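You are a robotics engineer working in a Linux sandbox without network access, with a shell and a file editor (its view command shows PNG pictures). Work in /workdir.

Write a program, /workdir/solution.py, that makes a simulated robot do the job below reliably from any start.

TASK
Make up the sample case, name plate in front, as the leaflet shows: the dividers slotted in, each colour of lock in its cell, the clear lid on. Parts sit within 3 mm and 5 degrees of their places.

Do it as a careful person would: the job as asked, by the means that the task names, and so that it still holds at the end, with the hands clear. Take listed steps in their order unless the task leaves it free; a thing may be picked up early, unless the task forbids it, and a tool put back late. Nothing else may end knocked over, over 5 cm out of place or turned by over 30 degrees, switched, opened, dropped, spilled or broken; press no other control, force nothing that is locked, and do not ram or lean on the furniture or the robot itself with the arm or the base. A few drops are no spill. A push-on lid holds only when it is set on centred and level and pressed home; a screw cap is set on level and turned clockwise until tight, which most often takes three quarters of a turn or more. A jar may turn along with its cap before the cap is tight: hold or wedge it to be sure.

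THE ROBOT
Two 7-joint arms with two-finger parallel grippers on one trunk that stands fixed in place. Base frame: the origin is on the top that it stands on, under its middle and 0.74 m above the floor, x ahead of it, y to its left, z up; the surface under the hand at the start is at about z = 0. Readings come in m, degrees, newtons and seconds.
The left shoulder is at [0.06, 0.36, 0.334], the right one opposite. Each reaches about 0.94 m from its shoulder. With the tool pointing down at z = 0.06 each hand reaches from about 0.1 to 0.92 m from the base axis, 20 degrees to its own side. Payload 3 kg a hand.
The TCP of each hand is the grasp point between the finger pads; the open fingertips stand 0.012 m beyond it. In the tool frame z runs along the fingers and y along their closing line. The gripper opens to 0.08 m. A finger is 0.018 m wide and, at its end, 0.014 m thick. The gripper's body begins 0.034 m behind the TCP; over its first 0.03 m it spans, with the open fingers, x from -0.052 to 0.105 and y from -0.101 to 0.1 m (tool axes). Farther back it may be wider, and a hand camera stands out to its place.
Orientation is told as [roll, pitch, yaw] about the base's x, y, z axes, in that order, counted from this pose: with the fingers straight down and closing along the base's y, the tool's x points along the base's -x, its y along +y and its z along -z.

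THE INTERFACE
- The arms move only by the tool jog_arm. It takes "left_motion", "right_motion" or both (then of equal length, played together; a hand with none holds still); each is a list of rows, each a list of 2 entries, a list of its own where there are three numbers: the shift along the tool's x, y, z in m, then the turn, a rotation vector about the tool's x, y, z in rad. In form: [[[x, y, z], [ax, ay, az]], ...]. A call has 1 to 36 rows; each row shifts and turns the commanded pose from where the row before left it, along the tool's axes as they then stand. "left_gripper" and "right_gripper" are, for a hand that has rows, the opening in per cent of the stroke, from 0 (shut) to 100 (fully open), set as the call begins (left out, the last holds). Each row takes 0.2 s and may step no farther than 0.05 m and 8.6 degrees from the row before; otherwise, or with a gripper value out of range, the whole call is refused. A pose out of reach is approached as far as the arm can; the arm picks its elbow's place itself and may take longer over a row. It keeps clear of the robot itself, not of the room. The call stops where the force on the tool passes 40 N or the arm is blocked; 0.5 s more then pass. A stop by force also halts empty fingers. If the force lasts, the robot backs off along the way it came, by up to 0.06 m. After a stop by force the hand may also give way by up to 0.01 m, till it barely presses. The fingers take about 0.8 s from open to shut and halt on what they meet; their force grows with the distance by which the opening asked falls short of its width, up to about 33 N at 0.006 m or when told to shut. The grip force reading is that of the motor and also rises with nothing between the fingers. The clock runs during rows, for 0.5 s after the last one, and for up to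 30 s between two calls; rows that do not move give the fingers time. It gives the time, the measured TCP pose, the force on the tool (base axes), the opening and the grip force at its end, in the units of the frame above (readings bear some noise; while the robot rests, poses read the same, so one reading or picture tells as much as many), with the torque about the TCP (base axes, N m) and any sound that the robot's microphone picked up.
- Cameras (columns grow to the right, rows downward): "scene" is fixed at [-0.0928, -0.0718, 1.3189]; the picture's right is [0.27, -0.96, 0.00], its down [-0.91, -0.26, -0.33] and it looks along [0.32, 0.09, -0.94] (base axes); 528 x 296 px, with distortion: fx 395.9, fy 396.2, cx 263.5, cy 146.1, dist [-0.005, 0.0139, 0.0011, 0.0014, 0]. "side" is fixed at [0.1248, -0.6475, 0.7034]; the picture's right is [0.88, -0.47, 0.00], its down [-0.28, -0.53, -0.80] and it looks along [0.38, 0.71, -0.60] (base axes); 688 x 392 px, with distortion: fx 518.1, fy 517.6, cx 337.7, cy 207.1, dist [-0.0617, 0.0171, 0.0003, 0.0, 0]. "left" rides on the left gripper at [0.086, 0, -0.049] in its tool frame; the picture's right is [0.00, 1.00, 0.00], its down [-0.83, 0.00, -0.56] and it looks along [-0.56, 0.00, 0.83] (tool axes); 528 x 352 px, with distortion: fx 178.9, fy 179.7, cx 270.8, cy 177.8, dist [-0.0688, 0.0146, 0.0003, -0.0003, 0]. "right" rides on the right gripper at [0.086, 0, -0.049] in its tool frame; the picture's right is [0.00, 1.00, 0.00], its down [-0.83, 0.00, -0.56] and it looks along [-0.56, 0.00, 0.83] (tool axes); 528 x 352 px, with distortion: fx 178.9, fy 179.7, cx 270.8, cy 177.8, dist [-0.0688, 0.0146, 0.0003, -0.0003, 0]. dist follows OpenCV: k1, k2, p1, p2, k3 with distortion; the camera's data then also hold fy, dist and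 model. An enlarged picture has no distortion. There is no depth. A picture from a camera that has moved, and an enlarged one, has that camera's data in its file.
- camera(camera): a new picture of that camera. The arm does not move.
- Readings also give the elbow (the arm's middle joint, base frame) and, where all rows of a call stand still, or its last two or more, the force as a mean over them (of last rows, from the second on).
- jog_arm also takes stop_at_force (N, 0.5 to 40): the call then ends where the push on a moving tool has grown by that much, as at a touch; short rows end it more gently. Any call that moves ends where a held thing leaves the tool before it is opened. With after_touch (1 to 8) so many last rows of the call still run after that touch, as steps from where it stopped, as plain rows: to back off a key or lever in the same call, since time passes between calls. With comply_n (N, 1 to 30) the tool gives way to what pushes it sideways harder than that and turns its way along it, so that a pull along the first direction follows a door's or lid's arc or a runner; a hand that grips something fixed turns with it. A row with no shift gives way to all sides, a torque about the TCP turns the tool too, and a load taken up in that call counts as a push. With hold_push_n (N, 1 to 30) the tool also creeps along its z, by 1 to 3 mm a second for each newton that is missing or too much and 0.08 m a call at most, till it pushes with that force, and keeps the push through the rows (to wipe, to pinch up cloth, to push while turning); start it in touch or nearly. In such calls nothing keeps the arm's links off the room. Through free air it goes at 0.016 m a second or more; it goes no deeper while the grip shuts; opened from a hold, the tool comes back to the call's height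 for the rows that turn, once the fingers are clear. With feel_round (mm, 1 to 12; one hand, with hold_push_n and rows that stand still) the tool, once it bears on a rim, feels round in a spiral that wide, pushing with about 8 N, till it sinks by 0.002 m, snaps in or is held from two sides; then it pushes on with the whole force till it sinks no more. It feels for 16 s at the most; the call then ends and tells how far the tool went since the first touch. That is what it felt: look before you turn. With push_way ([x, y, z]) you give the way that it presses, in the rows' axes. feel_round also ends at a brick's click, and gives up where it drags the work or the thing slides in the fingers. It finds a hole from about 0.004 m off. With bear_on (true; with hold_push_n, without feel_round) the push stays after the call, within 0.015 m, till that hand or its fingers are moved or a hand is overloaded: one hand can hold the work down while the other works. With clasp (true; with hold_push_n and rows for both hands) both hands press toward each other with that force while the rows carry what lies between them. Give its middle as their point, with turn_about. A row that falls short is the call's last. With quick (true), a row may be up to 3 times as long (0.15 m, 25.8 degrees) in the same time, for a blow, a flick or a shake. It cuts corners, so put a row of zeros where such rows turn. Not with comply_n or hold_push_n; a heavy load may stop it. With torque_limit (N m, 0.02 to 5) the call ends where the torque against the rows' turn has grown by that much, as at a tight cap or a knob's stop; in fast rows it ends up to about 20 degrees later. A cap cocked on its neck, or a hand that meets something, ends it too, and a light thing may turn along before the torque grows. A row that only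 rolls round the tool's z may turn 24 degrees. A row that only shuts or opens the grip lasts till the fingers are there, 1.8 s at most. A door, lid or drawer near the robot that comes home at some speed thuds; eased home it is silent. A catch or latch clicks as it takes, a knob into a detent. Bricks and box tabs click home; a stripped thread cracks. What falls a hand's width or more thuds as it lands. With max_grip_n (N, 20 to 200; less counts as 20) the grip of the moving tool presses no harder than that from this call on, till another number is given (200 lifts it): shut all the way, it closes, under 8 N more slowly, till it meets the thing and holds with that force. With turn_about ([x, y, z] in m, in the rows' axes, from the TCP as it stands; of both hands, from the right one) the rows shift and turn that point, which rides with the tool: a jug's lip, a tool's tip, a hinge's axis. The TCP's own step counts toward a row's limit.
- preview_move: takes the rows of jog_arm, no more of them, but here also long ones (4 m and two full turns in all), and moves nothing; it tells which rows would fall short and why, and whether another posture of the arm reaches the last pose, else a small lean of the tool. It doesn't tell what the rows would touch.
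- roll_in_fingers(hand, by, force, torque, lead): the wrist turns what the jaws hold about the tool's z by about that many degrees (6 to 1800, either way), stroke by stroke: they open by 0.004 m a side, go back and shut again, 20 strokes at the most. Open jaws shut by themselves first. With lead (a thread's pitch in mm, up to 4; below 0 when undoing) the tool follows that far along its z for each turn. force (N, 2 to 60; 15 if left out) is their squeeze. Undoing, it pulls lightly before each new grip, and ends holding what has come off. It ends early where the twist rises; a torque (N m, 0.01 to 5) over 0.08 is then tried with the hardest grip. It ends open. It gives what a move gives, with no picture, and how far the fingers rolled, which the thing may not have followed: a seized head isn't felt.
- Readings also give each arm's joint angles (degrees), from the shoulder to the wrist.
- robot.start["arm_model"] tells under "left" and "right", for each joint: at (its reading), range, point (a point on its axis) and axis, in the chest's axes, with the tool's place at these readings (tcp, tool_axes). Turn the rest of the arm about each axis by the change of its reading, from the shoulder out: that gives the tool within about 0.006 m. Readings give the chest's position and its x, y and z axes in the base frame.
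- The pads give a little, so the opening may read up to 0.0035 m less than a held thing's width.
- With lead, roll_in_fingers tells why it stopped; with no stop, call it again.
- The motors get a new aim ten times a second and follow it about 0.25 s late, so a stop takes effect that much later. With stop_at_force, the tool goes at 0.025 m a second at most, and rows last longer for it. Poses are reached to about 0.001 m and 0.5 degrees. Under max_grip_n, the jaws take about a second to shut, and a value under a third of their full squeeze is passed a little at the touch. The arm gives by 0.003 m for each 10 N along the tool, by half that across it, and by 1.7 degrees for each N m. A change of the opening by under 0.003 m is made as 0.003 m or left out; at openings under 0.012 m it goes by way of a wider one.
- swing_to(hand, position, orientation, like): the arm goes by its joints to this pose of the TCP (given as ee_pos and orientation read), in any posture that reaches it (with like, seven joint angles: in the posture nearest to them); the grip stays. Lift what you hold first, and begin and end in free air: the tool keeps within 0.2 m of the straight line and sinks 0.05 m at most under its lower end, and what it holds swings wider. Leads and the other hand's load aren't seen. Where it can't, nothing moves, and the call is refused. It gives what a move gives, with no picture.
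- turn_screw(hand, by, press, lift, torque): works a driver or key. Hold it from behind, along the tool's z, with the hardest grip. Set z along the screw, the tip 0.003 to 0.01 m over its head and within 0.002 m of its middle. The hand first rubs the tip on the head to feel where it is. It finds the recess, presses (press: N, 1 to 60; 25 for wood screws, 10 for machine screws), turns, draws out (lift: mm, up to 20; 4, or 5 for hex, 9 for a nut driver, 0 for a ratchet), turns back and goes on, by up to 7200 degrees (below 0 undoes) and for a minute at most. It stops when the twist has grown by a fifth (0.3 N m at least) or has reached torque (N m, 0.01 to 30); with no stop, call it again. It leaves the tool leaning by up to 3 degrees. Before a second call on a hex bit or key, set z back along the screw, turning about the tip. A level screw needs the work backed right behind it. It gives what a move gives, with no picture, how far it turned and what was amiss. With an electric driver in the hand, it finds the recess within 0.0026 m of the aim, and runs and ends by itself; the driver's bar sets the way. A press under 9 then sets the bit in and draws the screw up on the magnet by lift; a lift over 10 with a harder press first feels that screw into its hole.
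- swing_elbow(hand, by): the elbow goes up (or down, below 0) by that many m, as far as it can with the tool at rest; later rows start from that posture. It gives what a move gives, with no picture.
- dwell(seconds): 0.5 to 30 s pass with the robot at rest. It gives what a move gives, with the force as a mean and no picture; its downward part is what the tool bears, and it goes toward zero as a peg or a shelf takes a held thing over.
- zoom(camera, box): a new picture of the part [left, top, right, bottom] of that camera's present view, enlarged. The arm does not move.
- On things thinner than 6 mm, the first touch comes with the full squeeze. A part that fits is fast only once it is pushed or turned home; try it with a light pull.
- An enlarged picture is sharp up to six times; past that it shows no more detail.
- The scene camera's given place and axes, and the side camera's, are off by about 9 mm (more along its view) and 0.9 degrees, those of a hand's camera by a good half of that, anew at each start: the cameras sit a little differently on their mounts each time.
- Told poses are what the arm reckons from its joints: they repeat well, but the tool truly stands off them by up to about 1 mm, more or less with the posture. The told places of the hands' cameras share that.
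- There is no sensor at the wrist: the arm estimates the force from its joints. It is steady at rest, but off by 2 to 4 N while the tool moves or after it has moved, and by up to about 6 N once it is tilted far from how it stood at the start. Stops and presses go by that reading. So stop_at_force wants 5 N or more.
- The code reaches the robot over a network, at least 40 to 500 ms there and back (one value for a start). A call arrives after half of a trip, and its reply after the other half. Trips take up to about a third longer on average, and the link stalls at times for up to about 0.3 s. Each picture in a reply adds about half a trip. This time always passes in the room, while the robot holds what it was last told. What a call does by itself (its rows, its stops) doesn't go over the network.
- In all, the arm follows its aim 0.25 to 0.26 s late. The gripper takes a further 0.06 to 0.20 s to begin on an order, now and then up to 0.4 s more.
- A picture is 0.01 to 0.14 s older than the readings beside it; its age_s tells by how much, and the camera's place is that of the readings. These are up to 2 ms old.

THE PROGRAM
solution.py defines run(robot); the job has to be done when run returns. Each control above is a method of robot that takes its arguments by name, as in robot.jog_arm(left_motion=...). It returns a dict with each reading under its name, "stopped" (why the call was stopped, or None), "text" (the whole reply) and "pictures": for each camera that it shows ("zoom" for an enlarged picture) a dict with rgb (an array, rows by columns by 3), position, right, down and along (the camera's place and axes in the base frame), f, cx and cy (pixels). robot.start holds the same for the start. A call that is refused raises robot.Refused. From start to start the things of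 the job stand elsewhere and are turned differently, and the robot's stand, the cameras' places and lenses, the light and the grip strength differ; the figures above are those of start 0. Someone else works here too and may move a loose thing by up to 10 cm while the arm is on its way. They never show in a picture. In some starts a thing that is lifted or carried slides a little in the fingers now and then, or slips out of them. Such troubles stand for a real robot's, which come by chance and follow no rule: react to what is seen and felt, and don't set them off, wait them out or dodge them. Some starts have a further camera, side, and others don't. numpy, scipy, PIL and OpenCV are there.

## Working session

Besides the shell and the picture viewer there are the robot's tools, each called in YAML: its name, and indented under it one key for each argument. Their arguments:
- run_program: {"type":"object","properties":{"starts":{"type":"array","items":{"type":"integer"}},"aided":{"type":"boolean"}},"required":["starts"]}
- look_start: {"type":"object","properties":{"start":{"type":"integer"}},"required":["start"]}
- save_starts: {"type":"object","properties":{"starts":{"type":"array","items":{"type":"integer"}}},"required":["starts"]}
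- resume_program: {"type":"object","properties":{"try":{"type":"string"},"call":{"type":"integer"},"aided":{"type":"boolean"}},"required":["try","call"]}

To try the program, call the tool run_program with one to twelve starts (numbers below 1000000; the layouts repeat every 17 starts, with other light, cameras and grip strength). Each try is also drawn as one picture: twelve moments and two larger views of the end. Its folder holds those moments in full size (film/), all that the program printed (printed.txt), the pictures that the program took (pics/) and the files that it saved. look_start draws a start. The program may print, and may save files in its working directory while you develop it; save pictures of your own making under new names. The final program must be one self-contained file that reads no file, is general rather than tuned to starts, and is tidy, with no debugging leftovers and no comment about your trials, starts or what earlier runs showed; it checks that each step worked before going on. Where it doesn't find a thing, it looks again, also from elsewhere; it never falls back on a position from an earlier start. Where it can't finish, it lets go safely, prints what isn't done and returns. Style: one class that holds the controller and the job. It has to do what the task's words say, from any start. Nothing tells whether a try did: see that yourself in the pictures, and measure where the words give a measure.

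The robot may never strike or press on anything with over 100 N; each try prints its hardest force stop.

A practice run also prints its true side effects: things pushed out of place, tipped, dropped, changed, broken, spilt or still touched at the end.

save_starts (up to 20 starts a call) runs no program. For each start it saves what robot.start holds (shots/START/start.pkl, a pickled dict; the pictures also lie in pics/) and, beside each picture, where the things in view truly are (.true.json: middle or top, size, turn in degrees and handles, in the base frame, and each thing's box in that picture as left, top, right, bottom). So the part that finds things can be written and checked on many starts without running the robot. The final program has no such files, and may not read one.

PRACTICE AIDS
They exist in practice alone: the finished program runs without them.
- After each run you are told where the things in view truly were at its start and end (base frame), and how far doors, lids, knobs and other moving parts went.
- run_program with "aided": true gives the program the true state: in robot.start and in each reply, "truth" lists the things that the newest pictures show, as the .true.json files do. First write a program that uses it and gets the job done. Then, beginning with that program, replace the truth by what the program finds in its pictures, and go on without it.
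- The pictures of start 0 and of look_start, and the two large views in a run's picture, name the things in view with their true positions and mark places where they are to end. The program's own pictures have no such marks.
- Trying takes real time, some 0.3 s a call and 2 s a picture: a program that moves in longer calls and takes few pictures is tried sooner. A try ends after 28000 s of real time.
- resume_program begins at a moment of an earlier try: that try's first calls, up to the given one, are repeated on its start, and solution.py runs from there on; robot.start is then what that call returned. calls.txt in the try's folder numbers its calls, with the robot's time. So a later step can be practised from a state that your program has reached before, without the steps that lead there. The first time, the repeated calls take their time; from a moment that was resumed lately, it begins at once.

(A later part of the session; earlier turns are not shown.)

```bash
cd /workdir && cat src/job.py
```

```text
# ---------------------------------------------------------------- places in the case

def cell(index):
    return frame(ROW_OFFSET * (1 if index < 4 else -1), SLOT_PITCH * (1.5 - index % 4), FLOOR)


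def seat(index):
    """Half the length and the pose of a divider: the long one, then the short ones."""
    if index == 0:
        return LONG, frame(0, 0, FLOOR, 90)
    return SHORT, frame(0, SLOT_PITCH * (2 - index), FLOOR)


def lock_holds():
    return [frame(-0.0035, 0, FINGERTIP + 0.0055, yaw) for yaw in (0, 180)]


def divider_hold(along):
    return frame(along, 0, STRIP_TOP - 0.002)


def divider_box(half):
    return [[(-half, -STRIP, 0), (half, STRIP, STRIP_TOP)]]


def lies(strip):
    return tilt_of(strip) > 45


def facing_like(pose, other):
    """Of the two ways round of a symmetric thing, the one nearer to the other pose."""
    return pose if pose[:3, 0] @ other[:3, 0] >= 0 else pose @ frame(yaw=180)


def patch(pose, half, z=0.0):
    return place(pose, [(x * half[0], y * half[1], z) for x in (1, -1) for y in (1, -1)])


def gap(pose, boxes, points):
    """The least distance from boxes at that pose to the points; below 0 within them."""
    local, boxes = place(inv(pose), points)[:, None], np.asarray(boxes)
    outside = np.maximum(boxes[:, 0] - local, local - boxes[:, 1])
    return np.min(outside.max(2), initial=1.0)


class SampleCaseJob:
    """The controller of both arms, and the job. A step that fails raises RuntimeError."""

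    def __init__(self, robot):
        self.robot = robot
        self.troubles = RuntimeError, ValueError, cv2.error, robot.Refused
        self.state = dict(robot.start)
        self.hand = "right"
        self.aim = {hand: self.pose(hand) for hand in SIDE}
        self.mount, self.white, self.balked = {}, {}, []
        self.load = None
        self.case = self.case_home = self.lid = self.rack = self.leaflet = None
        self.facing = frame()
        self.locks, self.taken_at = {}, {}
        self.tries = [itertools.count() for _ in RACK_SLOTS]
        self.placed, self.settled = set(), set()

    # ------------------------------------------------------------ moving

    def pose(self, hand=None):
        hand = hand or self.hand
        roll, pitch, yaw = self.state[f"{hand}_orientation"]
        return frame(*self.state[f"{hand}_ee_pos"], yaw, pitch, roll)

    def opening(self):
        return self.state[f"{self.hand}_opening"]

    def follow(self, poses, opening=None, rest=0, **options):
        """Leads the hand through the poses; tells whether nothing stopped it."""
        hand, poses = self.hand, poses + poses[-1:] * rest
        if opening is not None:
            options[f"{hand}_gripper"] = float(opening / STROKE * 100)
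        for first in range(0, len(poses), 36):
            rows = []
            for pose in poses[first:first + 36]:
                step, self.aim[hand] = inv(self.aim[hand]) @ pose, pose
                turn = Rotation.from_matrix(step[:3, :3]).as_rotvec()
                rows.append([(step[:3, 3] * TO_TOOL).tolist(), (turn * TO_TOOL).tolist()])
            self.state.update(self.robot.jog_arm(**{f"{hand}_motion": rows}, **options))
            if self.state["stopped"]:
                self.state.update(self.robot.dwell(seconds=1.0), stopped=self.state["stopped"])
                self.aim[hand] = self.pose()
                break
        if self.load and self.opening() < max(EMPTY, self.load.width - 0.005):
            self.state.update(self.robot.dwell(seconds=1.0))
            self.load.width = 0.0
            self.load = self.load if self.opening() > EMPTY else None
            raise RuntimeError(f"it slipped {'in' if self.load else 'out of'} the fingers")
        return not self.state["stopped"]

    def move(self, target, step=0.02, **options):
        return self.follow(straight(self.aim[self.hand], target, step), **options)

    def feel(self, target, force=8.0, step=0.003):
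        """Moves gently until a touch; tells how far above the target the hand ends.

        The force is only an estimate, so an early touch counts when it comes again.
        """
        height = np.inf
        for _ in range(4):
            self.move(target, step, stop_at_force=force)
            before, height = height, self.pose()[2, 3] - target[2, 3]
            if height < 0.0035 or before - height < 0.0015:
                break
        return height

    def fingers(self, opening):
        self.follow([self.aim[self.hand]], opening, rest=4)

    def cruise(self):
        return self.load.cruise if self.load else CRUISE

    def rise(self):
        aim = self.aim[self.hand]
        if aim[2, 3] < self.cruise() - 0.001:
            self.move(raised(aim, self.cruise() - aim[2, 3]), 0.008)

    def arrive(self, target, tolerance=0.0004, slack=0.004):
        """Takes out what is left between the hand and the target after a move."""
        for _ in range(3):
            if near(self.pose(), target, tolerance, 750 * tolerance):
                return
            self.aim[self.hand] = self.pose()
            self.move(target, 0.01, rest=2)
        if not near(self.pose(), target, 0.004, 2.5):
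            self.aim[self.hand] = self.pose()
        if not near(self.pose(), target, slack, 625 * slack):
            self.balked.append((self.hand, target))
            raise RuntimeError(f"the {self.hand} hand does not get there")

    def travel(self, target, opening=None, slack=0.004):
        """Up, across clear of the shoulder and the leaflets, and down to the target."""
        hand, start = self.hand, self.aim[self.hand]
        stations = []
        if norm((target - start)[:2, 3]) > 0.015 or apart(start, target)[1] > 10:
            a, b = polar(hand, start), polar(hand, target)
            a[2], b[2] = max(a[2], self.cruise()), max(b[2], self.cruise())
            count = int(max(apart(start, target)[0] / (0.025 if self.load else 0.035),
                            abs(b - a)[[1, 3, 4, 5]].sum() / 7.5)) + 2
            line = np.linspace(start[:2, 3], target[:2, 3], count)
            course = np.linspace(a, b, count)
            upright = np.sin(np.linspace(0, np.pi, count)) * abs(b - a)[3] / 90
            course[:, 4:] *= np.maximum(1 - upright, 0)[:, None]
            for spot, (widest, _, *rest) in zip(line, course):
                radius, bearing = polar(hand, frame(*spot))[:2]
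                station = from_polar(hand, max(radius, min(widest, 0.42)), bearing, *rest)
                while self.leaflet_gap(station) < 0.015:
                    station = frame(-0.004 * (station[2, 3] > 0.1), 0, 0.003) @ station
                stations.append(station)
        stations = [start] + stations + [target]
        poses = [pose for a, b in zip(stations, stations[1:])
                 for pose in straight(a, b, 0.012 if a is start or b is target else 0.045)]
        if not self.follow(poses, opening, rest=3):
            self.balked.append((hand, target))
            raise RuntimeError(f"the {hand} hand was stopped: {self.state['stopped']}")
        self.arrive(target, 0.0025, slack)

    def leaflet_gap(self, pose):
        """How far a hand at that pose, with what it holds, stays in front of the leaflets."""
        if self.leaflet is None:
            return 1.0
        points = np.vstack([HAND_OUTLINE, self.load.outline]) if self.load else HAND_OUTLINE
        x, _, z = place(inv(self.leaflet) @ pose, points).T
        return np.min(np.minimum(LEAFLET_SLOPE * z, LEAFLET_DEPTH) - x)

    def strain(self, hand, pose):
        """Zero where the hand is at ease; grows toward its limits and the robot's own body."""
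        palm, wrist = pose @ frame(z=0.1), pose @ frame(z=0.21)
        radii = polar(hand, palm)[0], polar(hand, wrist)[0]
        twist = abs(polar(hand, pose)[3] - WRIST_MIDDLE)
        points, other = place(pose, HAND_OUTLINE)[:, :2], SHOULDER * [1, -SIDE[hand]]
        excess = [0.32 - min(radii), max(radii) - 0.765, (twist - 140) / 600,
                  0.06 - points[:, 0].min(), 0.12 - wrist[0, 3],
                  0.085 - norm(points - other, axis=1).min(), 0.185 - norm(wrist[:2, 3] - other)]
        excess += [0.03 for which, where in self.balked
                   if which == hand and near(pose, where, 0.05, 18)]
        return np.maximum(excess, 0).sum()

    def choose(self, options, poses_of=lambda pose: [pose]):
        """Takes the hand, and gives the option, that suit best; earlier options win a tie."""
        def cost(choice):
            hand, rank = choice
            strain = max(self.strain(hand, pose) for pose in poses_of(options[rank]))
            return strain + 0.004 * (hand != self.hand) + 0.002 * rank / len(options)

        hands = [self.hand] if self.load or self.hand not in self.mount else list(self.mount)
        hand, rank = min(itertools.product(hands, range(len(options))), key=cost)
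        self.use(hand)
        return options[rank]

    def use(self, hand):
        if hand != self.hand:
            self.park()
            self.hand = hand
            self.swing(READY)

    def swing(self, rest):
        """Goes by the joints to a resting place, with the elbow up and a little outward."""
        hand, side = self.hand, SIDE[self.hand]
        pose = resting_pose(hand, rest)
        self.state.update(self.robot.swing_to(
            hand=hand, position=pose[:3, 3].tolist(), orientation=[0, 0, float(yaw_of(pose))],
            like=[side * (rest[1] + 25), 10, side * -25, 130, 0, 40, 0]))
        self.aim[hand] = self.pose() if self.state["stopped"] else pose
        if self.state["stopped"]:
            raise RuntimeError(f"the {hand} arm was stopped: {self.state['stopped']}")

    def unwind(self, rest=READY):
        """Takes out the lean that the elbow gathers as the hand goes to and fro."""
        self.rise()
        self.travel(resting_pose(self.hand, rest), slack=1.0)
        self.swing(rest)

    def park(self):
        self.unwind(READY if self.pose()[2, 3] < 0.22 else PARKED)
        self.swing(PARKED)

    # ------------------------------------------------------------ holding

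    def grasp(self, grip, width, corners, cruise=CRUISE):
        """Goes down to the grip and shuts on a thing of that width, with those corners."""
        above = raised(grip, self.aim[self.hand][2, 3] - grip[2, 3] - 0.006)
        self.move(above, 0.004, rest=1)
        self.arrive(above, 0.0006)
        if self.feel(grip, step=0.004) > 0.0025:
            raise RuntimeError("the fingers met something on the way down")
        self.fingers(0.0)
        if not max(EMPTY, width - 0.005) < self.opening() < width + 0.003:
            raise RuntimeError("the fingers did not get hold of it")
        self.carry(width, corners, cruise, self.pose())

    def pinch(self, grip, opening):
        """Shuts the fingers wherever they touch down on the way to the grip; gives the opening."""
        self.travel(level(grip, max(HOVER, grip[2, 3] + 0.03)), opening)
        self.feel(grip)
        self.fingers(0.0)
        return self.opening()

    def carry(self, width, corners, cruise, origin):
        self.load = SimpleNamespace(width=width, outline=place(inv(self.pose()), corners),
                                    cruise=cruise, origin=origin)

    def release(self, play=0.006):
        width, self.load = self.load.width, None
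        self.fingers(width + play)
        self.rise()

    def let_go(self):
        """Sets what is held down where it was taken, or else below, and lifts the hand."""
        origin = self.load.origin if self.load else None
        with suppress(*self.troubles):
            if origin is not None:
                self.rise()
                self.travel(raised(origin, 0.025))
                self.arrive(raised(origin, 0.014))
        with suppress(*self.troubles):
            if self.load and origin is not None:
                self.feel(raised(self.aim[self.hand], (origin - self.aim[self.hand])[2, 3]))
        with suppress(*self.troubles):
            if self.load or (self.opening() > EMPTY and self.pose()[2, 3] < HOVER - 0.003):
                self.load = None
                self.fingers(min(STROKE, self.opening() + 0.006))
            self.rise()

    def slide(self, touch, end):
        """Leads a thing along under shut fingertips; tells whether they got down onto it."""
        self.travel(raised(touch, 0.035), 0.0)
        self.arrive(raised(touch, 0.031), 0.0005)
        down = self.feel(raised(touch, 0.002)) < 0.002
        if down and self.move(raised(touch, -PRESS), 0.0015, stop_at_force=25):
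            if self.move(raised(end, -PRESS), 0.003, stop_at_force=20, rest=2):
                lag = frame(*(end - self.pose())[:2, 3])
                self.move(lag @ raised(end, -PRESS), 0.003, stop_at_force=20, rest=2)
            self.move(raised(self.pose(), -PRESS), rest=1)
        self.rise()
        return down

    def brush(self, path):
        """Leads shut fingertips gently down to the path and along it."""
        self.travel(level(path[0], max(HOVER, path[0][2, 3] + 0.015)), 0.0)
        going = self.feel(path[0]) < 0.002
        for pose in path[1:]:
            going = going and self.move(pose, 0.002, stop_at_force=16)
        self.rise()

    # ------------------------------------------------------------ looking

    def look(self, points):
        """An enlarged picture of the points by the hand's camera, with the table's grey as 1."""
        hand, mount = self.hand, self.mount.get(self.hand, CAMERA)
        lens = self.robot.start["pictures"][hand]
        size = np.array(lens["rgb"].shape[1::-1], float)
        pixels = np.clip(project(SimpleNamespace(eye=self.pose() @ mount, f=lens["f"], centre=(
            lens["cx"], lens["cy"])), points), 0, size)
        extent = size * np.clip((np.ptp(pixels, axis=0) / size).max(), 1 / 6, 1)
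        corner = np.clip((pixels.min(0) + pixels.max(0) - extent) / 2, 0, size - extent)
        box = np.r_[corner, np.minimum(corner + extent, size)].tolist()
        picture = self.robot.zoom(camera=hand, box=box)["pictures"]["zoom"]
        rgb = np.asarray(picture["rgb"], np.float32)
        rgb = rgb / self.white.setdefault(hand, table_colour(rgb))
        _, saturation, value = hsv(rgb)
        grey = (saturation < 0.1) & (value > 0.5)
        if grey.mean() > 0.08:
            rgb = rgb / np.median(rgb[grey], 0)
        pose = self.pose()
        axes = np.transpose([picture[name] for name in ("right", "down", "along")])
        pose[:3, :3] = Rotation.from_matrix(axes @ CAMERA[:3, :3].T).as_matrix()
        return SimpleNamespace(rgb=rgb, hand=pose, eye=pose @ mount, f=picture["f"],
                               centre=np.array([picture["cx"], picture["cy"]]),
                               screens=[(pose, hand_boxes(self.opening()))])

    def look_down(self, pose, height, half, subject=None):
        """A picture straight down from above the pose, of a patch round it or the subject."""
        above = [level(pose, height) @ frame(yaw=yaw, pitch=34.25) @ frame(*-CAMERA[:3, 3])
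< truncated lines 321-706 >
...ock on the table to where the fingers get round it."""
        free = min(gap(lock, LOCK_FOOTPRINT, things), 0.003) - 0.0005
        x, y, z = place(lock, (LOCK_MIDDLE, 0, top))
        shifts = [(0, 0)] + [frame(yaw=way)[:2, 0] * distance for way in range(0, 360, 30)
                             for distance in (0.008, 0.016, 0.026, 0.04)]
        manners = [(turn, frame(z=FINGERTIP)) for turn in range(-60, 61, 15)]
        manners += [(0, frame(-0.005, pitch=-14) @ frame(0.008, 0, FINGERTIP))]
        plans = []
        for (dx, dy), (turn, hand) in itertools.product(shifts, manners):
            touch, end = frame(x, y, z, -turn / 2) @ hand, frame(x + dx, y + dy, z, turn / 2) @ hand
            if min(self.leaflet_gap(touch), self.leaflet_gap(end)) > 0.003:
                goal = end @ inv(touch) @ lock
                shoves = any(gap(pose, LOCK_FOOTPRINT, things) < free
                             for pose in straight(lock, goal, 0.01)[::-2])
                room = min(max(self.room_for_grip(goal, things)), 0.005)
                effort = 0.03 * np.hypot(dx, dy) + 2e-5 * abs(turn) + 2e-4 * tilt_of(hand)
                plans.append((room - effort - 0.01 * shoves, touch, end))
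        if not plans:
            raise RuntimeError("there is no room to take hold of the lock")
        _, touch, end = max(plans, key=lambda plan: plan[0])
        self.choose([touch], lambda _: [touch, end])
        return end @ inv(touch) @ lock if self.slide(touch, end) else lock

    def topple(self, lock, things):
        """Tips over a lock that stands on its side, toward where there is more room."""
        def room(side):
            return gap(lock @ frame(0, side * 0.023), LOCK_FOOTPRINT, things)

        arc = ((-0.014, 0.013), (0.001, LOCK_SIDE_TOP), (0.018, LOCK_SIDE_TOP))
        paths = [[lock @ frame(LOCK_MIDDLE, side * (y - lead), z + FINGERTIP, yaw) for y, z in arc]
                 for side in sorted((1, -1), key=room, reverse=True)
                 for yaw, lead in ((90, 0.009), (-90, 0.009), (0, 0.014), (180, 0.014))]
        paths = [path for path in paths if min(map(self.leaflet_gap, path)) > 0.002]
        if not paths:
            raise RuntimeError("the lock stands too near the leaflet")
        self.brush(self.choose(paths, lambda path: path))

    def free_lock(self, colour):
        """Gets the lock to lie flat with room round it; gives its pose and the holds that fit."""
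        for tries_left in range(5, -1, -1):
            view = self.search(f"{colour} lock", partial(self.see_lock, colour),
                               frame(*self.locks[colour][:2, 3]) if colour in self.locks else None,
                               0.22, (0.085, 0.12))
            standing = tilt_of(self.locks[colour]) > 45
            lock = self.locks[colour] @ inv(ON_SIDE if standing else frame())
            if norm((view.eye - lock)[:2, 3]) > 0.02 and tries_left:
                continue
            things = np.vstack([things_round(view, lock),
                                place(self.case, rectangle(CASE, CASE_TOP)[:, :3])])
            rooms = self.room_for_grip(lock, things)
            if max(rooms) <= 0 and tries_left:
                top = LOCK_SIDE_TOP if standing else LOCK_TOP
                self.locks[colour] = self.make_room(lock, top, things)
            elif standing:
                self.topple(lock, things)
            else:
                return lock, [hold for hold, room in zip(lock_holds(), rooms)
                              if room >= min(0, max(rooms))]
        raise RuntimeError("the lock stands on its side")

    def fetch_lock(self, colour, goal):
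        """Lifts the lock from the table; gives its pose in the hand."""
        lock, holds = self.free_lock(colour)
        hold = self.choose(holds, lambda hold: [lock @ hold, self.case @ goal @ hold])
        if self.leaflet_gap(lock @ hold) < 0:
            raise RuntimeError("the lock lies too near the leaflet")
        self.travel(level(lock @ hold, HOVER), 0.036)
        seen, share = fit(self.look(patch(lock, (0.04, 0.03), 0.01)), lock_model, lock,
                          on_table(0.004, 5))
        if share < 0.42 or apart(seen, lock)[0] > 0.004:
            raise RuntimeError("the lock is not where it was")
        self.grasp(seen @ hold, 2 * LOCK_HALF_WIDTH.max(), patch(seen, (0.024, 0.014)))
        self.taken_at[colour] = self.pose()
        x, _, z = (inv(self.pose()) @ seen)[:3, 3]
        self.rise()
        return frame(x, 0, z, yaw_of(hold))

    def fish_out(self, colour):
        """Takes a lock that has fallen into the case back out; tells whether it is out."""
        spot = frame()
        for _ in range(2):
            middle = colour_patch(self.top_view(spot), self.case, RIM, colour)
            if middle is None:
                return True
            spot = frame(*middle[:2], LEDGE + FINGERTIP)
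        grip = self.choose([self.case @ spot @ frame(yaw=yaw) for yaw in (0, 180)],
                           lambda grip: [grip, self.taken_at[colour]])
        for opening in (0.042, 0.026):
            if self.pinch(grip, opening) > 0.006:
                origin = level(self.taken_at[colour], self.pose()[2, 3] - FLOOR)
                self.carry(0.0, patch(level(grip), (0.02, 0.014)), 0.105, origin)
                self.let_go()
                self.brush([level(origin, 0.045) @ frame(x) for x in (0.03, -0.02)])
                return True
            self.rise()
        return False

    def lay_lock(self, index):
        colour, goal = PLAN[index], cell(index) @ frame(-0.0006)
        if colour not in self.placed and (colour not in self.taken_at or self.fish_out(colour)):
            self.insert_lock(index, self.fetch_lock(colour, goal), goal)
        self.placed.add(colour)
        self.centre_lock(index)

    def insert_lock(self, index, held, goal):
        """Lowers the lock into its cell as far as the fingers go, and lets go of it."""
        self.hover_at_case(level(goal @ inv(held), CRUISE))
        view = self.look(patch(self.pose() @ held, (0.04, 0.03), 0.01))
        seen, share = fit(view, lock_model, view.hand @ held, [0.009, 0, 0, 0, 0, 0],
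                          loose=[0, 0.001, 0.002, 0, 4, 0])
        if share > 0.6:
            held[0, 3] = (inv(view.hand) @ seen)[0, 3]
        rest = LEDGE if index % 4 in (1, 2) else CASE_TOP + 0.001
        target = self.case @ level(goal @ inv(held), rest + FINGERTIP + 0.0005)
        self.move(raised(target, 0.006), 0.005, rest=1)
        self.arrive(raised(target, 0.006))
        self.feel(target, step=0.002)
        self.release(0.004)

    def centre_lock(self, index):
        """Nudges the lock until it lies flat and straight in the middle of its cell."""
        felt_flat = index in self.settled
        self.settled.discard(index)
        for count in range(10):
            overview = self.top_view(cell(index), 0.21)
            goal = self.case @ cell(index)
            view = self.look(patch(goal, (0.04, 0.03), LOCK_TOP))
            view.screens += self.case_screens(range(4))
            lock, share = fit_lock_in_cell(view, goal)
            middle = colour_patch(overview, goal, (0.036, 0.026), PLAN[index])
            if middle is None:
                if share <= 0.72:
                    break
                middle = place(inv(goal) @ lock, (2 * LOCK_MIDDLE, 0, 0))
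            flat = share > (0.45 if felt_flat else 0.72)
            if flat and near(lock, goal, *((0.0014, 2) if count < 5 else (0.002, 3.2))):
                self.settled.add(index)
                return
            felt_flat = (flat and self.nudge(lock, goal)) or self.tip_in(index, middle)
            if count >= 2 and not felt_flat:
                break
        self.placed.discard(PLAN[index])
        raise RuntimeError(f"the {PLAN[index]} lock does not lie flat in the middle of its cell")

    def nudge(self, lock, goal):
        """Slides a lock by that slope of its back which faces away from the goal."""
        ahead, aside, _ = place(inv(goal) @ lock, (LOCK_MIDDLE, 0, 0))
        along = np.clip(LOCK_MIDDLE + 3 * (ahead - LOCK_MIDDLE), -0.007, 0.002)
        spot = frame(along, -aside / 2, LOCK_TOP + FINGERTIP)
        spot = self.choose([spot, spot @ frame(yaw=180)], lambda spot: [goal @ spot])
        return self.slide(lock @ spot, goal @ spot)

    def tip_in(self, index, middle):
        """Brushes a lock off the wall or divider that it leans on; tells whether it went down."""
        lean = middle[:2] - [2 * LOCK_MIDDLE, 0]
        side = np.sign(lean) * (abs(lean) == abs(lean).max())
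        inside_rim = abs(side) @ [0.0255, 0.0115]
        over_rim = any(abs(cell(index)[:2, 3] + side * 0.05) > (0.056, 0.079))
        high, low = (CASE_TOP + 0.001, CASE_TOP - 0.002) if over_rim else [LEDGE + 0.0015] * 2
        path = [level(self.case @ cell(index) @ frame(*side * out), z + FINGERTIP) for out, z in (
            (0.05, high), (inside_rim, high), (inside_rim - 0.002, low), (inside_rim - 0.012, low))]
        turn = self.choose([frame(), frame(yaw=180)], lambda turn: [path[0] @ turn])
        self.brush([pose @ turn for pose in path])
        press = self.case @ cell(index) @ frame(LOCK_MIDDLE, 0, LOCK_TOP + FINGERTIP) @ turn
        return self.slide(press, press)

    def check_locks(self):
        for index in range(len(PLAN)):
            self.lay_lock(index)

    # ------------------------------------------------------------ the lid

    def close_lid(self):
        lid = self.lid_on_case() if "lid" in self.placed else None
        if lid is None:
            self.check_locks()
            lid = self.free_lid()
        for _ in range(3):
            self.put_lid(lid)
            lid = self.lid_on_case()
            if lid is None:
                raise RuntimeError("the lid is not on the case")
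            if near(lid, self.case @ frame(z=LEDGE), 0.0017, 2):
                return
        raise RuntimeError("the lid does not sit in the middle")

    def lid_on_case(self):
        view = self.top_view()
        lid, share = fit_lid(view, raised(self.case, LEDGE), on_table(0.01, 4, 0.003))
        knob = plan_view(view, brass(view), lid[:2, 3], 0.007, LEDGE + KNOB_TOP, 0.001)[0].mean()
        return level(lid, LEDGE) if share + knob / 4 > 0.62 else None

    def knob_strain(self, lid):
        """The strain of taking the lid with an upright hand, with a little reach to spare."""
        return max(min(self.strain(hand, frame(*spot, yaw))
                       for hand in SIDE for yaw in range(0, 360, 30))
                   for spot in place(lid, circle(0, 0.016, KNOB_TOP, 6)[:, :3]))

    def draw_lid(self, lid):
        """Draws the lid by a corner to where it is easier to take, past the case and the rack."""
        things = np.vstack([place(pose, rectangle(half, 0)[:, :3]) for pose, half
                            in ((self.case, CASE), (self.rack, RACK)) if pose is not None])

        def cost(shift):
            goal = shift @ lid
            crowding = max(0.0, 0.008 - gap(goal, LID_FOOTPRINT, things))
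            return self.knob_strain(goal) + 0.6 * crowding + 0.02 * norm(goal[:2, 3] - LOOKOUTS[2])

        shift = min((frame(*spot) for spot in circle(0, 0.025, 0, 16)[:, :3]), key=cost)
        corners = patch(lid, np.subtract(LID, 0.025), PANE_TOP + FINGERTIP)
        touches = [frame(*corner, yaw) for corner in corners[np.argsort(-corners @ shift[:3, 3])]
                   for yaw in range(-90, 181, 45)]
        touch = self.choose(touches, lambda touch: [touch, shift @ touch])
        self.slide(touch, shift @ touch)
        self.lid = shift @ lid

    def free_lid(self):
        """Finds the lid and gets it within easy reach; gives its pose."""
        for tries_left in range(7, -1, -1):
            lid = self.search("lid", self.see_lid, self.lid)
            if self.knob_strain(lid) < 0.001 or not tries_left:
                break
            self.draw_lid(lid)
        return lid

    def put_lid(self, lid):
        ways = [(frame(0, 0, KNOB_TOP - 0.005, yaw), frame(z=LEDGE, yaw=turn))
                for yaw in (0, 180, 30, -30, 150, -150, 60, -60, 120, -120, 90, -90)
                for turn in (0, 180)]
        ways = [way for way in ways if self.leaflet_gap(lid @ way[0]) > 0.005] or ways
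        hold, goal = self.choose(ways, lambda way: [lid @ way[0], self.case @ way[1] @ way[0]])
        self.travel(raised(lid @ hold, 0.045), 0.04)
        seen, share = fit_lid(self.look(patch(lid, np.add(LID, 0.01))), lid, on_table(0.005, 2))
        if share < 0.35 or apart(seen, lid)[0] > 0.005:
            raise RuntimeError("the lid is not where it was")
        self.grasp(seen @ hold, 0.022, patch(seen, LID), LID_CRUISE)
        held = inv(hold)
        self.rise()
        self.placed.add("lid")
        for _ in range(3):
            self.hover_at_case(level(goal @ inv(held), self.cruise()))
            view = self.look(patch(self.pose() @ held, np.add(LID, 0.01)))
            seen, share = fit_held_lid(view, held)
            if share > 0.55:
                held = seen
            target = self.case @ goal @ inv(held)
            if place(target, HAND_OUTLINE)[:, 2].min() < 0.015 or self.leaflet_gap(target) < 0:
                raise RuntimeError("the lid has tilted too far in the fingers")
            self.move(raised(target, 0.06), 0.01)
            self.move(raised(target, 0.011), 0.005, rest=1)
            self.arrive(raised(target, 0.011))
            if self.feel(raised(target, -0.003), 10.0, 0.002) < 0.006:
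                self.release(0.012)
                return
            self.rise()
        raise RuntimeError("the lid does not go down onto the case")

    # ------------------------------------------------------------ the job

    def attempt(self, name, step, *arguments):
        for _ in range(10):
            try:
                if self.leaflet is not None:
                    self.unwind()
                    self.set_case()
                step(*arguments)
                return True
            except self.troubles as trouble:
                print(f"{name}: {trouble}")
                self.let_go()
        return False

    def run(self):
        steps = [(f"set up the {hand} camera", self.calibrate_hand, hand)
                 for hand in ("left", "right")]
        steps += [("look over the table", self.survey)]
        steps += [(f"slot in divider {index + 1}", self.slot_divider, index) for index in range(4)]
        steps += [(f"lay in the {colour} lock", self.lay_lock, index)
                  for index, colour in enumerate(PLAN)]
        steps += [("put the lid on", self.close_lid)]
        while steps and self.attempt(*steps[0]):
            steps.pop(0)
        with suppress(*self.troubles):
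            self.park()
        left_over = ", ".join(step[0] for step in steps)
        print(f"Not done: {left_over}." if left_over else "The case is made up.")


def run(robot):
    SampleCaseJob(robot).run()
```

```bash
cd /workdir && sed -n 318,710p src/job.py
```

```text
    def look_down(self, pose, height, half, subject=None):
        """A picture straight down from above the pose, of a patch round it or the subject."""
        above = [level(pose, height) @ frame(yaw=yaw, pitch=34.25) @ frame(*-CAMERA[:3, 3])
                 for yaw in (0, 180, 90, -90)]
        self.travel(self.choose([p for p in above if self.leaflet_gap(p) > 0.015]
                                or [max(above, key=self.leaflet_gap)]), 0.0, slack=0.035)
        view = self.look(patch(level(pose) if subject is None else subject, half))
        view.area = pose[:2, 3], half[0]
        return view

    def search(self, name, find, last, height=0.26, half=(0.15, 0.2)):
        """Looks where the thing was last seen, then from elsewhere, till find gives it."""
        spots = [(frame(*spot), 0.42, (0.28, 0.36)) for spot in LOOKOUTS]
        if last is not None:
            spots.sort(key=lambda spot: apart(spot[0], last)[0])
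            spots = [(last, height, half), (level(last), 0.3, (0.2, 0.26))] + spots
        for spot, height, half in spots:
            found = find(self.look_down(spot, height, half))
            if found is not None:
                return found
        raise RuntimeError(f"the {name} is nowhere to be seen")

    def see_case(self, view):
        pose, share = find_case(view, 0 if self.hand in self.mount else 0.014)
        if share < 0.55:
            return None
        self.case = facing_like(level(pose), self.facing)
        return self.case

    def refit_case(self, view):
        """Measures the case anew near its known place; tells whether it still stands there."""
        pose, share = fit_case(view, self.case, on_table(0.008, 3), on_table(0, 0, 0.002))
        if share < 0.5:
            return False
        before, self.case = self.case, level(pose)
        return apart(before, self.case)[0] < 0.005

    def case_screens(self, dividers):
        return [(self.case, case_walls())] + [(self.case @ goal, divider_box(half))
                                              for half, goal in map(seat, dividers)]

    def inspect(self, picture):
        """A picture, by the given means, in which the case has just been measured."""
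        for _ in range(4):
            view = picture()
            if self.refit_case(view):
                return view
            self.search("case", self.see_case, self.case, 0.32, (0.22, 0.28))
        raise RuntimeError("the case cannot be measured")

    def top_view(self, spot=np.eye(4), height=0.24):
        half = np.add(CASE, 0.03)
        return self.inspect(lambda: self.look_down(self.case @ spot, height, half, self.case))

    def slanted_view(self, yaws, back, margin):
        self.travel(self.choose([self.case @ frame(yaw=yaw) @ frame(-back, 0, 0.135)
                                 for yaw in yaws]), STROKE)
        return self.look(patch(self.case, np.add(CASE, margin), 0.03))

    def calibrate(self):
        """Finds from all round the case how the hand's camera sits, and the name plate."""
        self.search("case", self.see_case, self.case, 0.32, (0.22, 0.28))
        self.case = facing_like(self.case, frame())
        if self.case_home is None:
            self.case_home = self.case
        views, poses = [], []
        for yaws, side in (([0], 1), ([0], -1), ([90, -90], 0), ([180], 1), ([180], -1)):
            stands = [self.case @ frame(yaw=yaw + turn) @ frame(-back, 0.06 * side, 0.14)
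                      for turn in (0, 35, -35) for yaw in yaws for back in (0.04, 0.02, 0.0)]
            self.travel(self.choose(stands), STROKE)
            views.append(self.look(patch(self.case, np.add(CASE, 0.035), 0.03)))
            pose, share = fit_case(views[-1], self.case, on_table(0.03, 2, 0.016),
                                   [0, 0, 0, 2, 2, 0])
            if share < 0.5:
                raise RuntimeError("the case is not where it was")
            poses.append(pose)
        mount, case, misfit = agreed_mount(views, poses)
        if misfit > 2.0:
            raise RuntimeError("the views of the case do not agree")
        plates = [max(plate_seen(view, pose @ frame(yaw=yaw)) for view, pose in zip(views, poses))
                  for yaw in (0, 180)]
        self.mount[self.hand] = mount
        self.case = self.facing = case @ frame(yaw=180 * (plates[1] > max(plates[0], 0.2)))

    def calibrate_hand(self, hand):
        self.use(hand)
        self.calibrate()

    def survey(self):
        """Finds the leaflets, and notes where the parts lie."""
        views = [self.look_down(frame(*spot), 0.42, (0.3, 0.36)) for spot in LOOKOUTS[:2]]
        self.leaflet = find_leaflet(*views)
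        if self.leaflet is None:
            self.leaflet = self.search("leaflet", find_leaflet, None)
        self.see_rack(LONG, *views)
        self.see_lid(*views)
        for colour in PLAN:
            self.see_lock(colour, *views)

    def bare_table(self, view):
        """The view with the case and the leaflets left out."""
        case = [[(-CASE[0] - 0.002, -CASE[1] - 0.002, 0), (*np.add(CASE, 0.002), CASE_TOP)]]
        screens = [(self.case, case), (self.leaflet, [[(0.04, -2, 0), (2, 2, 0.03)]])]
        return SimpleNamespace(**{**vars(view), "screens": view.screens + screens})

    def see_rack(self, half, *views):
        """The rack's dividers, if one of that half length is among them."""
        found, merit = best_of(find_rack(self.bare_table(view)) for view in views)
        rack, dividers = found if merit else (None, [])
        if half not in [size for size, _ in dividers]:
            return None
        if len(dividers) < 3 and (self.rack is None or not near(rack, self.rack, 0.2)):
            return None
        self.rack = facing_like(rack, frame())
        return dividers

    def see_stray(self, index, view):
        """The pose of a divider that is neither in the rack nor in its slots, or None."""
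        homes = [rack_slot(self.rack, x) for x in RACK_SLOTS]
        homes += [self.case @ seat(before)[1] for before in range(index)]

        def astray(strip):
            at_home = not lies(strip) and any(in_line(view, strip, home) for home in homes)
            return (inv(self.leaflet) @ strip)[0, 3] < -0.03 and not at_home

        for find, least in ((lying_dividers, 0.72), (standing_dividers, 0.93)):
            strip, merit = best_of(one for one in find(view, seat(index)[0]) if astray(one[0]))
            if merit > least:
                return strip
        return None

    def see_lid(self, *views):
        pose, share = best_of(map(find_lid, views))
        if share < 0.55:
            return None
        self.lid = pose
        return pose

    def see_lock(self, colour, *views):
        pose, merit = best_of(find_lock(self.bare_table(view), colour) for view in views)
        if merit < (0.6 if colour == "black" else 0.47):
            return None
        self.locks[colour] = pose
        return views[0]

    # ------------------------------------------------------------ the case

    def case_goal(self):
        """Where the case should go to face the front with room round it; None if it does."""
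        spot, yaw = self.case[:2, 3], yaw_of(self.case)
        if norm(spot) > 0.2 and abs(yaw) < 32:
            return None
        home = self.case_home[:2, 3] * max(1.0, 0.23 / norm(self.case_home[:2, 3]))
        while norm(spot) < 0.22:
            spot = spot + 0.1 * (home - spot)
        return frame(*spot, yaw=yaw if abs(yaw) < 32 else 0)

    def set_case(self):
        """Turns and slides the case by its walls, a stretch at a time."""
        for _ in range(8):
            if self.case_goal() is None:
                return
            self.top_view()
            goal = self.case_goal()
            if goal is None:
                return
            path = straight(self.case, goal, 0.004)
            path = path[:int(np.ceil(len(path) / (apart(self.case, goal)[1] // 65 + 1)))]
            walls = [frame(side * (CASE[0] - 0.005), SLOT_PITCH / 2, CASE_TOP, yaw + 90)
                     for side in (1, -1) for yaw in (0, 180)]
            walls += [frame(ROW_OFFSET, side * (CASE[1] - 0.005), CASE_TOP, yaw)
                      for side in (1, -1) for yaw in (0, 180)]
            stages = path[0], path[len(path) // 2], path[-1]
            hold = self.choose(walls, lambda wall: [stage @ wall for stage in stages])
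            self.travel(raised(self.case @ hold, 0.03), 0.022)
            self.grasp(self.case @ hold, 0.010, patch(self.case, CASE))
            self.load.origin = None
            self.follow([pose @ hold for pose in path], stop_at_force=20)
            self.release(0.008)
            self.case = self.facing = level(self.pose() @ inv(hold))
        raise RuntimeError("the case does not go where it should")

    def hover_at_case(self, hover):
        """Brings the loaded hand to that pose in the case's frame, wherever the case is now."""
        for _ in range(5):
            if self.case_goal() is not None:
                raise RuntimeError("the case has been moved out of the way")
            self.travel(self.case @ hover)
            if self.refit_case(self.look(patch(self.case, np.add(CASE, 0.01), 0.03))):
                return
            for ahead, height in ((0.03, 0.13), (-0.03, 0.18), (0.08, 0.26)):
                self.travel(level(self.case @ hover, height) @ frame(ahead))
                view = self.look(patch(self.case, (0.25, 0.25)))
                view.area = self.case[:2, 3], 0.14
                if self.see_case(view) is not None:
                    break
        raise RuntimeError("the case cannot be measured")

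    # ------------------------------------------------------------ the dividers

    def take_divider(self, half, strip, hold):
        """Grips a standing divider; gives its pose in the hand."""
        self.travel(raised(strip @ hold, 0.032), 0.014)
        view = self.look(patch(strip, (half + 0.012, 0.02), STRIP_TOP))
        seen, share = fit_divider(view, half, strip, on_table(0.005, 3))
        if share < 0.45 or apart(seen, strip)[0] > 0.005:
            raise RuntimeError("the divider is not where it was")
        self.grasp(seen @ hold, 2 * STRIP, patch(seen, (half, STRIP)))
        x, _, z = (inv(self.pose()) @ seen)[:3, 3]
        return frame(x, 0, z)

    def draw_rack(self, dividers, distance):
        """Draws the rack away from the leaflets by its nearest divider."""
        half, strip = max(dividers, key=lambda divider: self.leaflet_gap(divider[1]))
        hold, pull = frame(z=STRIP_TOP - 0.003), frame(*-distance * self.leaflet[:3, 0])
        if self.leaflet_gap(strip @ hold) < 0.002:
            raise RuntimeError("the rack stands too near the leaflet")
        strip = self.choose([strip, strip @ frame(yaw=180)], lambda s: [s @ hold, pull @ s @ hold])
        self.take_divider(half, strip, hold)
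        self.load.origin = None
        self.move(pull @ self.aim[self.hand], 0.003, stop_at_force=14)
        self.release(0.009)
        self.rack = pull @ self.rack

    def fetch_divider(self, half, goal):
        """Lifts a divider from the rack; gives its pose in the hand."""
        hold = divider_hold(0.0775 - half)
        for _ in range(3):
            dividers = self.search("divider", partial(self.see_rack, half), self.rack,
                                   0.25, (0.1, 0.15))
            strip = max((pose for size, pose in dividers if size == half), key=self.leaflet_gap)
            ways = [(strip @ frame(yaw=a), goal @ frame(yaw=b)) for b in (0, 180) for a in (0, 180)]
            strip, _ = self.choose(ways, lambda w: [w[0] @ hold, self.case @ w[1] @ hold])
            room = self.leaflet_gap(strip @ hold)
            if room > 0.005:
                return self.take_divider(half, strip, hold)
            self.draw_rack(dividers, 0.011 - room)
        raise RuntimeError("the rack does not come clear of the leaflet")

    def measure_stray(self, index, strip):
        """Looks at a fallen divider from straight above; gives its pose, or None."""
        for _ in range(3):
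            spot = facing_like(level(strip) @ frame(yaw=90), frame())
            strip = self.see_stray(index, self.look_down(spot, 0.25, (0.07, 0.14)))
            if strip is None or near(level(strip), spot, 0.025):
                break
        return strip

    def find_stray(self, index):
        """Looks between the case and the rack for a divider that has fallen."""
        for spot in np.linspace(self.case[:2, 3], self.rack[:2, 3], 3):
            strip = self.see_stray(index, self.look_down(frame(*spot), 0.3, (0.18, 0.24)))
            strip = None if strip is None else self.measure_stray(index, strip)
            if strip is not None:
                return strip
        return None

    def shelve(self, half, strip, along):
        """Picks up a fallen divider and lays it flat across a corner of the case, its ends free."""
        width, base = (STRIP_TOP, strip @ inv(LYING)) if lies(strip) else (2 * STRIP, strip)
        inset = 0.02 if lies(strip) else 0.029
        shelves = [frame(RIM[0] - inset, side * (RIM[1] - inset), CASE_TOP, yaw - 45 * side)
                   for side in (1, -1) for yaw in (0, 180)]
        holds = [frame(along, 0, FINGERTIP - 0.008 * lies(strip), yaw) for yaw in (0, 180)]
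        base = level(base, place(base, (along, 0, 0))[2])
        holds = [hold for hold in holds if self.leaflet_gap(base @ hold) > 0]
        if not holds:
            raise RuntimeError("the divider has fallen too near the leaflet")
        shelf, hold = self.choose(list(itertools.product(shelves, holds)),
                                  lambda way: [base @ way[1], self.case @ way[0] @ way[1]])
        if not max(EMPTY, width - 0.005) < self.pinch(base @ hold, width + 0.011) < width + 0.001:
            raise RuntimeError("the fingers did not get hold of the fallen divider")
        self.carry(width, patch(base, (half, width / 2)), 0.12, self.pose())
        self.rise()
        self.hover_at_case(frame(z=self.cruise(), yaw=yaw_of(shelf @ hold)))
        self.travel(level(self.case @ shelf @ hold, self.cruise()))
        self.feel(level(self.case @ shelf @ hold, CASE_TOP + 0.006))
        self.release()
        if not lies(strip):
            outward = np.sign(shelf[:3, 1] @ shelf[:3, 3])
            self.brush([self.case @ shelf @ frame(0, outward * y, 0.019 + FINGERTIP, yaw_of(hold))
                        for y in (-0.026, -0.005)])
        return self.case @ shelf

    def hand_over(self, half, strip):
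        """Turns a shelved divider upright by passing it to the other hand; gives its pose there."""
        face = level(strip @ inv(LYING), CASE_TOP)
        end = frame(0.003 - half, 0, FINGERTIP - (0.005 if half == LONG else 0.001))
        turns = [turn for turn in (frame(), frame(yaw=180))
                 if self.leaflet_gap(face @ turn @ end) > 0.005]
        turn = self.choose(turns, lambda turn: [face @ turn @ end])
        self.travel(raised(face @ turn @ end, 0.03), 0.036)
        self.grasp(face @ turn @ end, STRIP_TOP, patch(face, (half, STRIP_TOP / 2)))
        offer = frame(*MEETING, 90 - 90 * SIDE[self.hand], roll=-45) @ turn
        self.rise()
        self.travel(offer @ frame(-HANDS_APART / 2))
        strip = facing_like(self.pose() @ inv(turn @ end) @ LYING, offer @ frame(yaw=180))
        hold = divider_hold(-end[0, 3] - HANDS_APART)
        keeper, load = self.hand, self.load
        self.hand, self.load = OTHER[keeper], None
        try:
            self.travel(strip @ hold @ frame(z=0.04), 0.04)
            self.move(strip @ hold, 0.004, rest=2)
            self.arrive(strip @ hold, 0.001)
            self.fingers(0.0)
            if self.opening() < EMPTY:
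                raise RuntimeError("the other hand did not get hold of the divider")
            self.carry(2 * STRIP, patch(strip, (half, STRIP)), CRUISE, face @ hold)
            keeper, load = self.hand, self.load
        finally:
            self.hand, self.load = OTHER[keeper], None
            with suppress(*self.troubles):
                self.fingers(0.05)
                self.move(self.aim[self.hand] @ frame(-0.02, 0, 0.14))
                self.park()
            self.hand, self.load = keeper, load
        return inv(hold)

    def retrieve_divider(self, index, along):
        """Takes up a divider that has fallen, if one has; gives its pose in the hand."""
        half, _ = seat(index)
        strip = self.find_stray(index)
        if strip is None:
            return None
        strip = self.measure_stray(index, self.shelve(half, strip, along))
        if strip is None or not lies(strip) or strip[2, 3] < CASE_TOP - 0.016:
            raise RuntimeError("the divider does not lie flat on the rim")
        return self.hand_over(half, strip)

    def slot_divider(self, index):
        half, goal = seat(index)
        tries, held = next(self.tries[index]), None
        if tries and self.rack is not None:
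            if self.divider_seated(index):
                return
            held = self.retrieve_divider(index, (0, 0.8, -0.8, 0.4, -0.4)[(tries - 1) % 5] * half)
        self.insert_divider(half, self.fetch_divider(half, goal) if held is None else held, goal)
        if not self.divider_seated(index):
            raise RuntimeError("the divider is not down in its slots")

    def insert_divider(self, half, held, goal):
        goal = self.choose([goal, goal @ frame(yaw=180)], lambda way: [self.case @ way @ inv(held)])
        for _ in range(4):
            self.rise()
            self.hover_at_case(level(goal @ inv(held), CRUISE))
            view = self.look(patch(self.pose() @ frame(-0.05), (0.042, 0.01)))
            seen, share = fit(view, divider_outline(half), view.hand @ held,
                              [0.012, 0.001, 0, 0, 0, 0], pale(view), [0, 0, 0, 0.3, 0, 0.5])
            if share > 0.6:
                held = level(inv(view.hand) @ seen, held[2, 3])
            target = self.case @ goal @ inv(held)
            self.move(raised(target, 0.035), 0.004, rest=1)
            self.arrive(raised(target, 0.035))
            if self.feel(raised(target, -0.002), 9.0) < 0.009:
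                self.release()
                return
        raise RuntimeError("the divider does not go into its slots")

    def divider_seated(self, index):
        """Tells whether the divider sits on the floor; presses down an end that does not."""
        half, goal = seat(index)
        for _ in range(4):
            view = self.inspect(lambda: self.slanted_view((-45, 45, -135, 135), 0.03, 0.012))
            view.screens += self.case_screens(range(index))
            seen, share = fit(view, divider_outline(half), self.case @ goal,
                              [0.002, 0, 0.014, 0, 5, 0], pale(view))
            if share < 0.35 or divider_contrast(view, half, seen) < 1.8:
                return False
            heights = place(inv(self.case @ goal) @ seen, [(-half, 0, 0), (half, 0, 0)])[:, 2]
            if heights.max() < 0.003:
                return True
            top = frame((half - 0.025) * (2 * heights.argmax() - 1), 0, STRIP_TOP + FINGERTIP)
            press = self.choose([self.case @ goal @ top @ frame(yaw=yaw) for yaw in (0, 180)])
            self.travel(raised(press, 0.03), 0.0)
            height = self.feel(raised(press, -0.003), 14.0, 0.002) - 0.003
            self.rise()
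            if abs(height) < 0.0015:
                return True
        return False

    # ------------------------------------------------------------ the locks

    def room_for_grip(self, lock, things):
        """What the fingers and the hand have to spare at a lock, for both ways round."""
        return [min(gap(lock @ hold, hand_boxes(0.036), things),
                    self.leaflet_gap(lock @ hold) - 0.005) for hold in lock_holds()]

    def make_room(self, lock, top, things):
        """Slides and turns a lock on the table to where the fingers get round it."""
        free = min(gap(lock, LOCK_FOOTPRINT, things), 0.003) - 0.0005
        x, y, z = place(lock, (LOCK_MIDDLE, 0, top))
        shifts = [(0, 0)] + [frame(yaw=way)[:2, 0] * distance for way in range(0, 360, 30)
                             for distance in (0.008, 0.016, 0.026, 0.04)]
```

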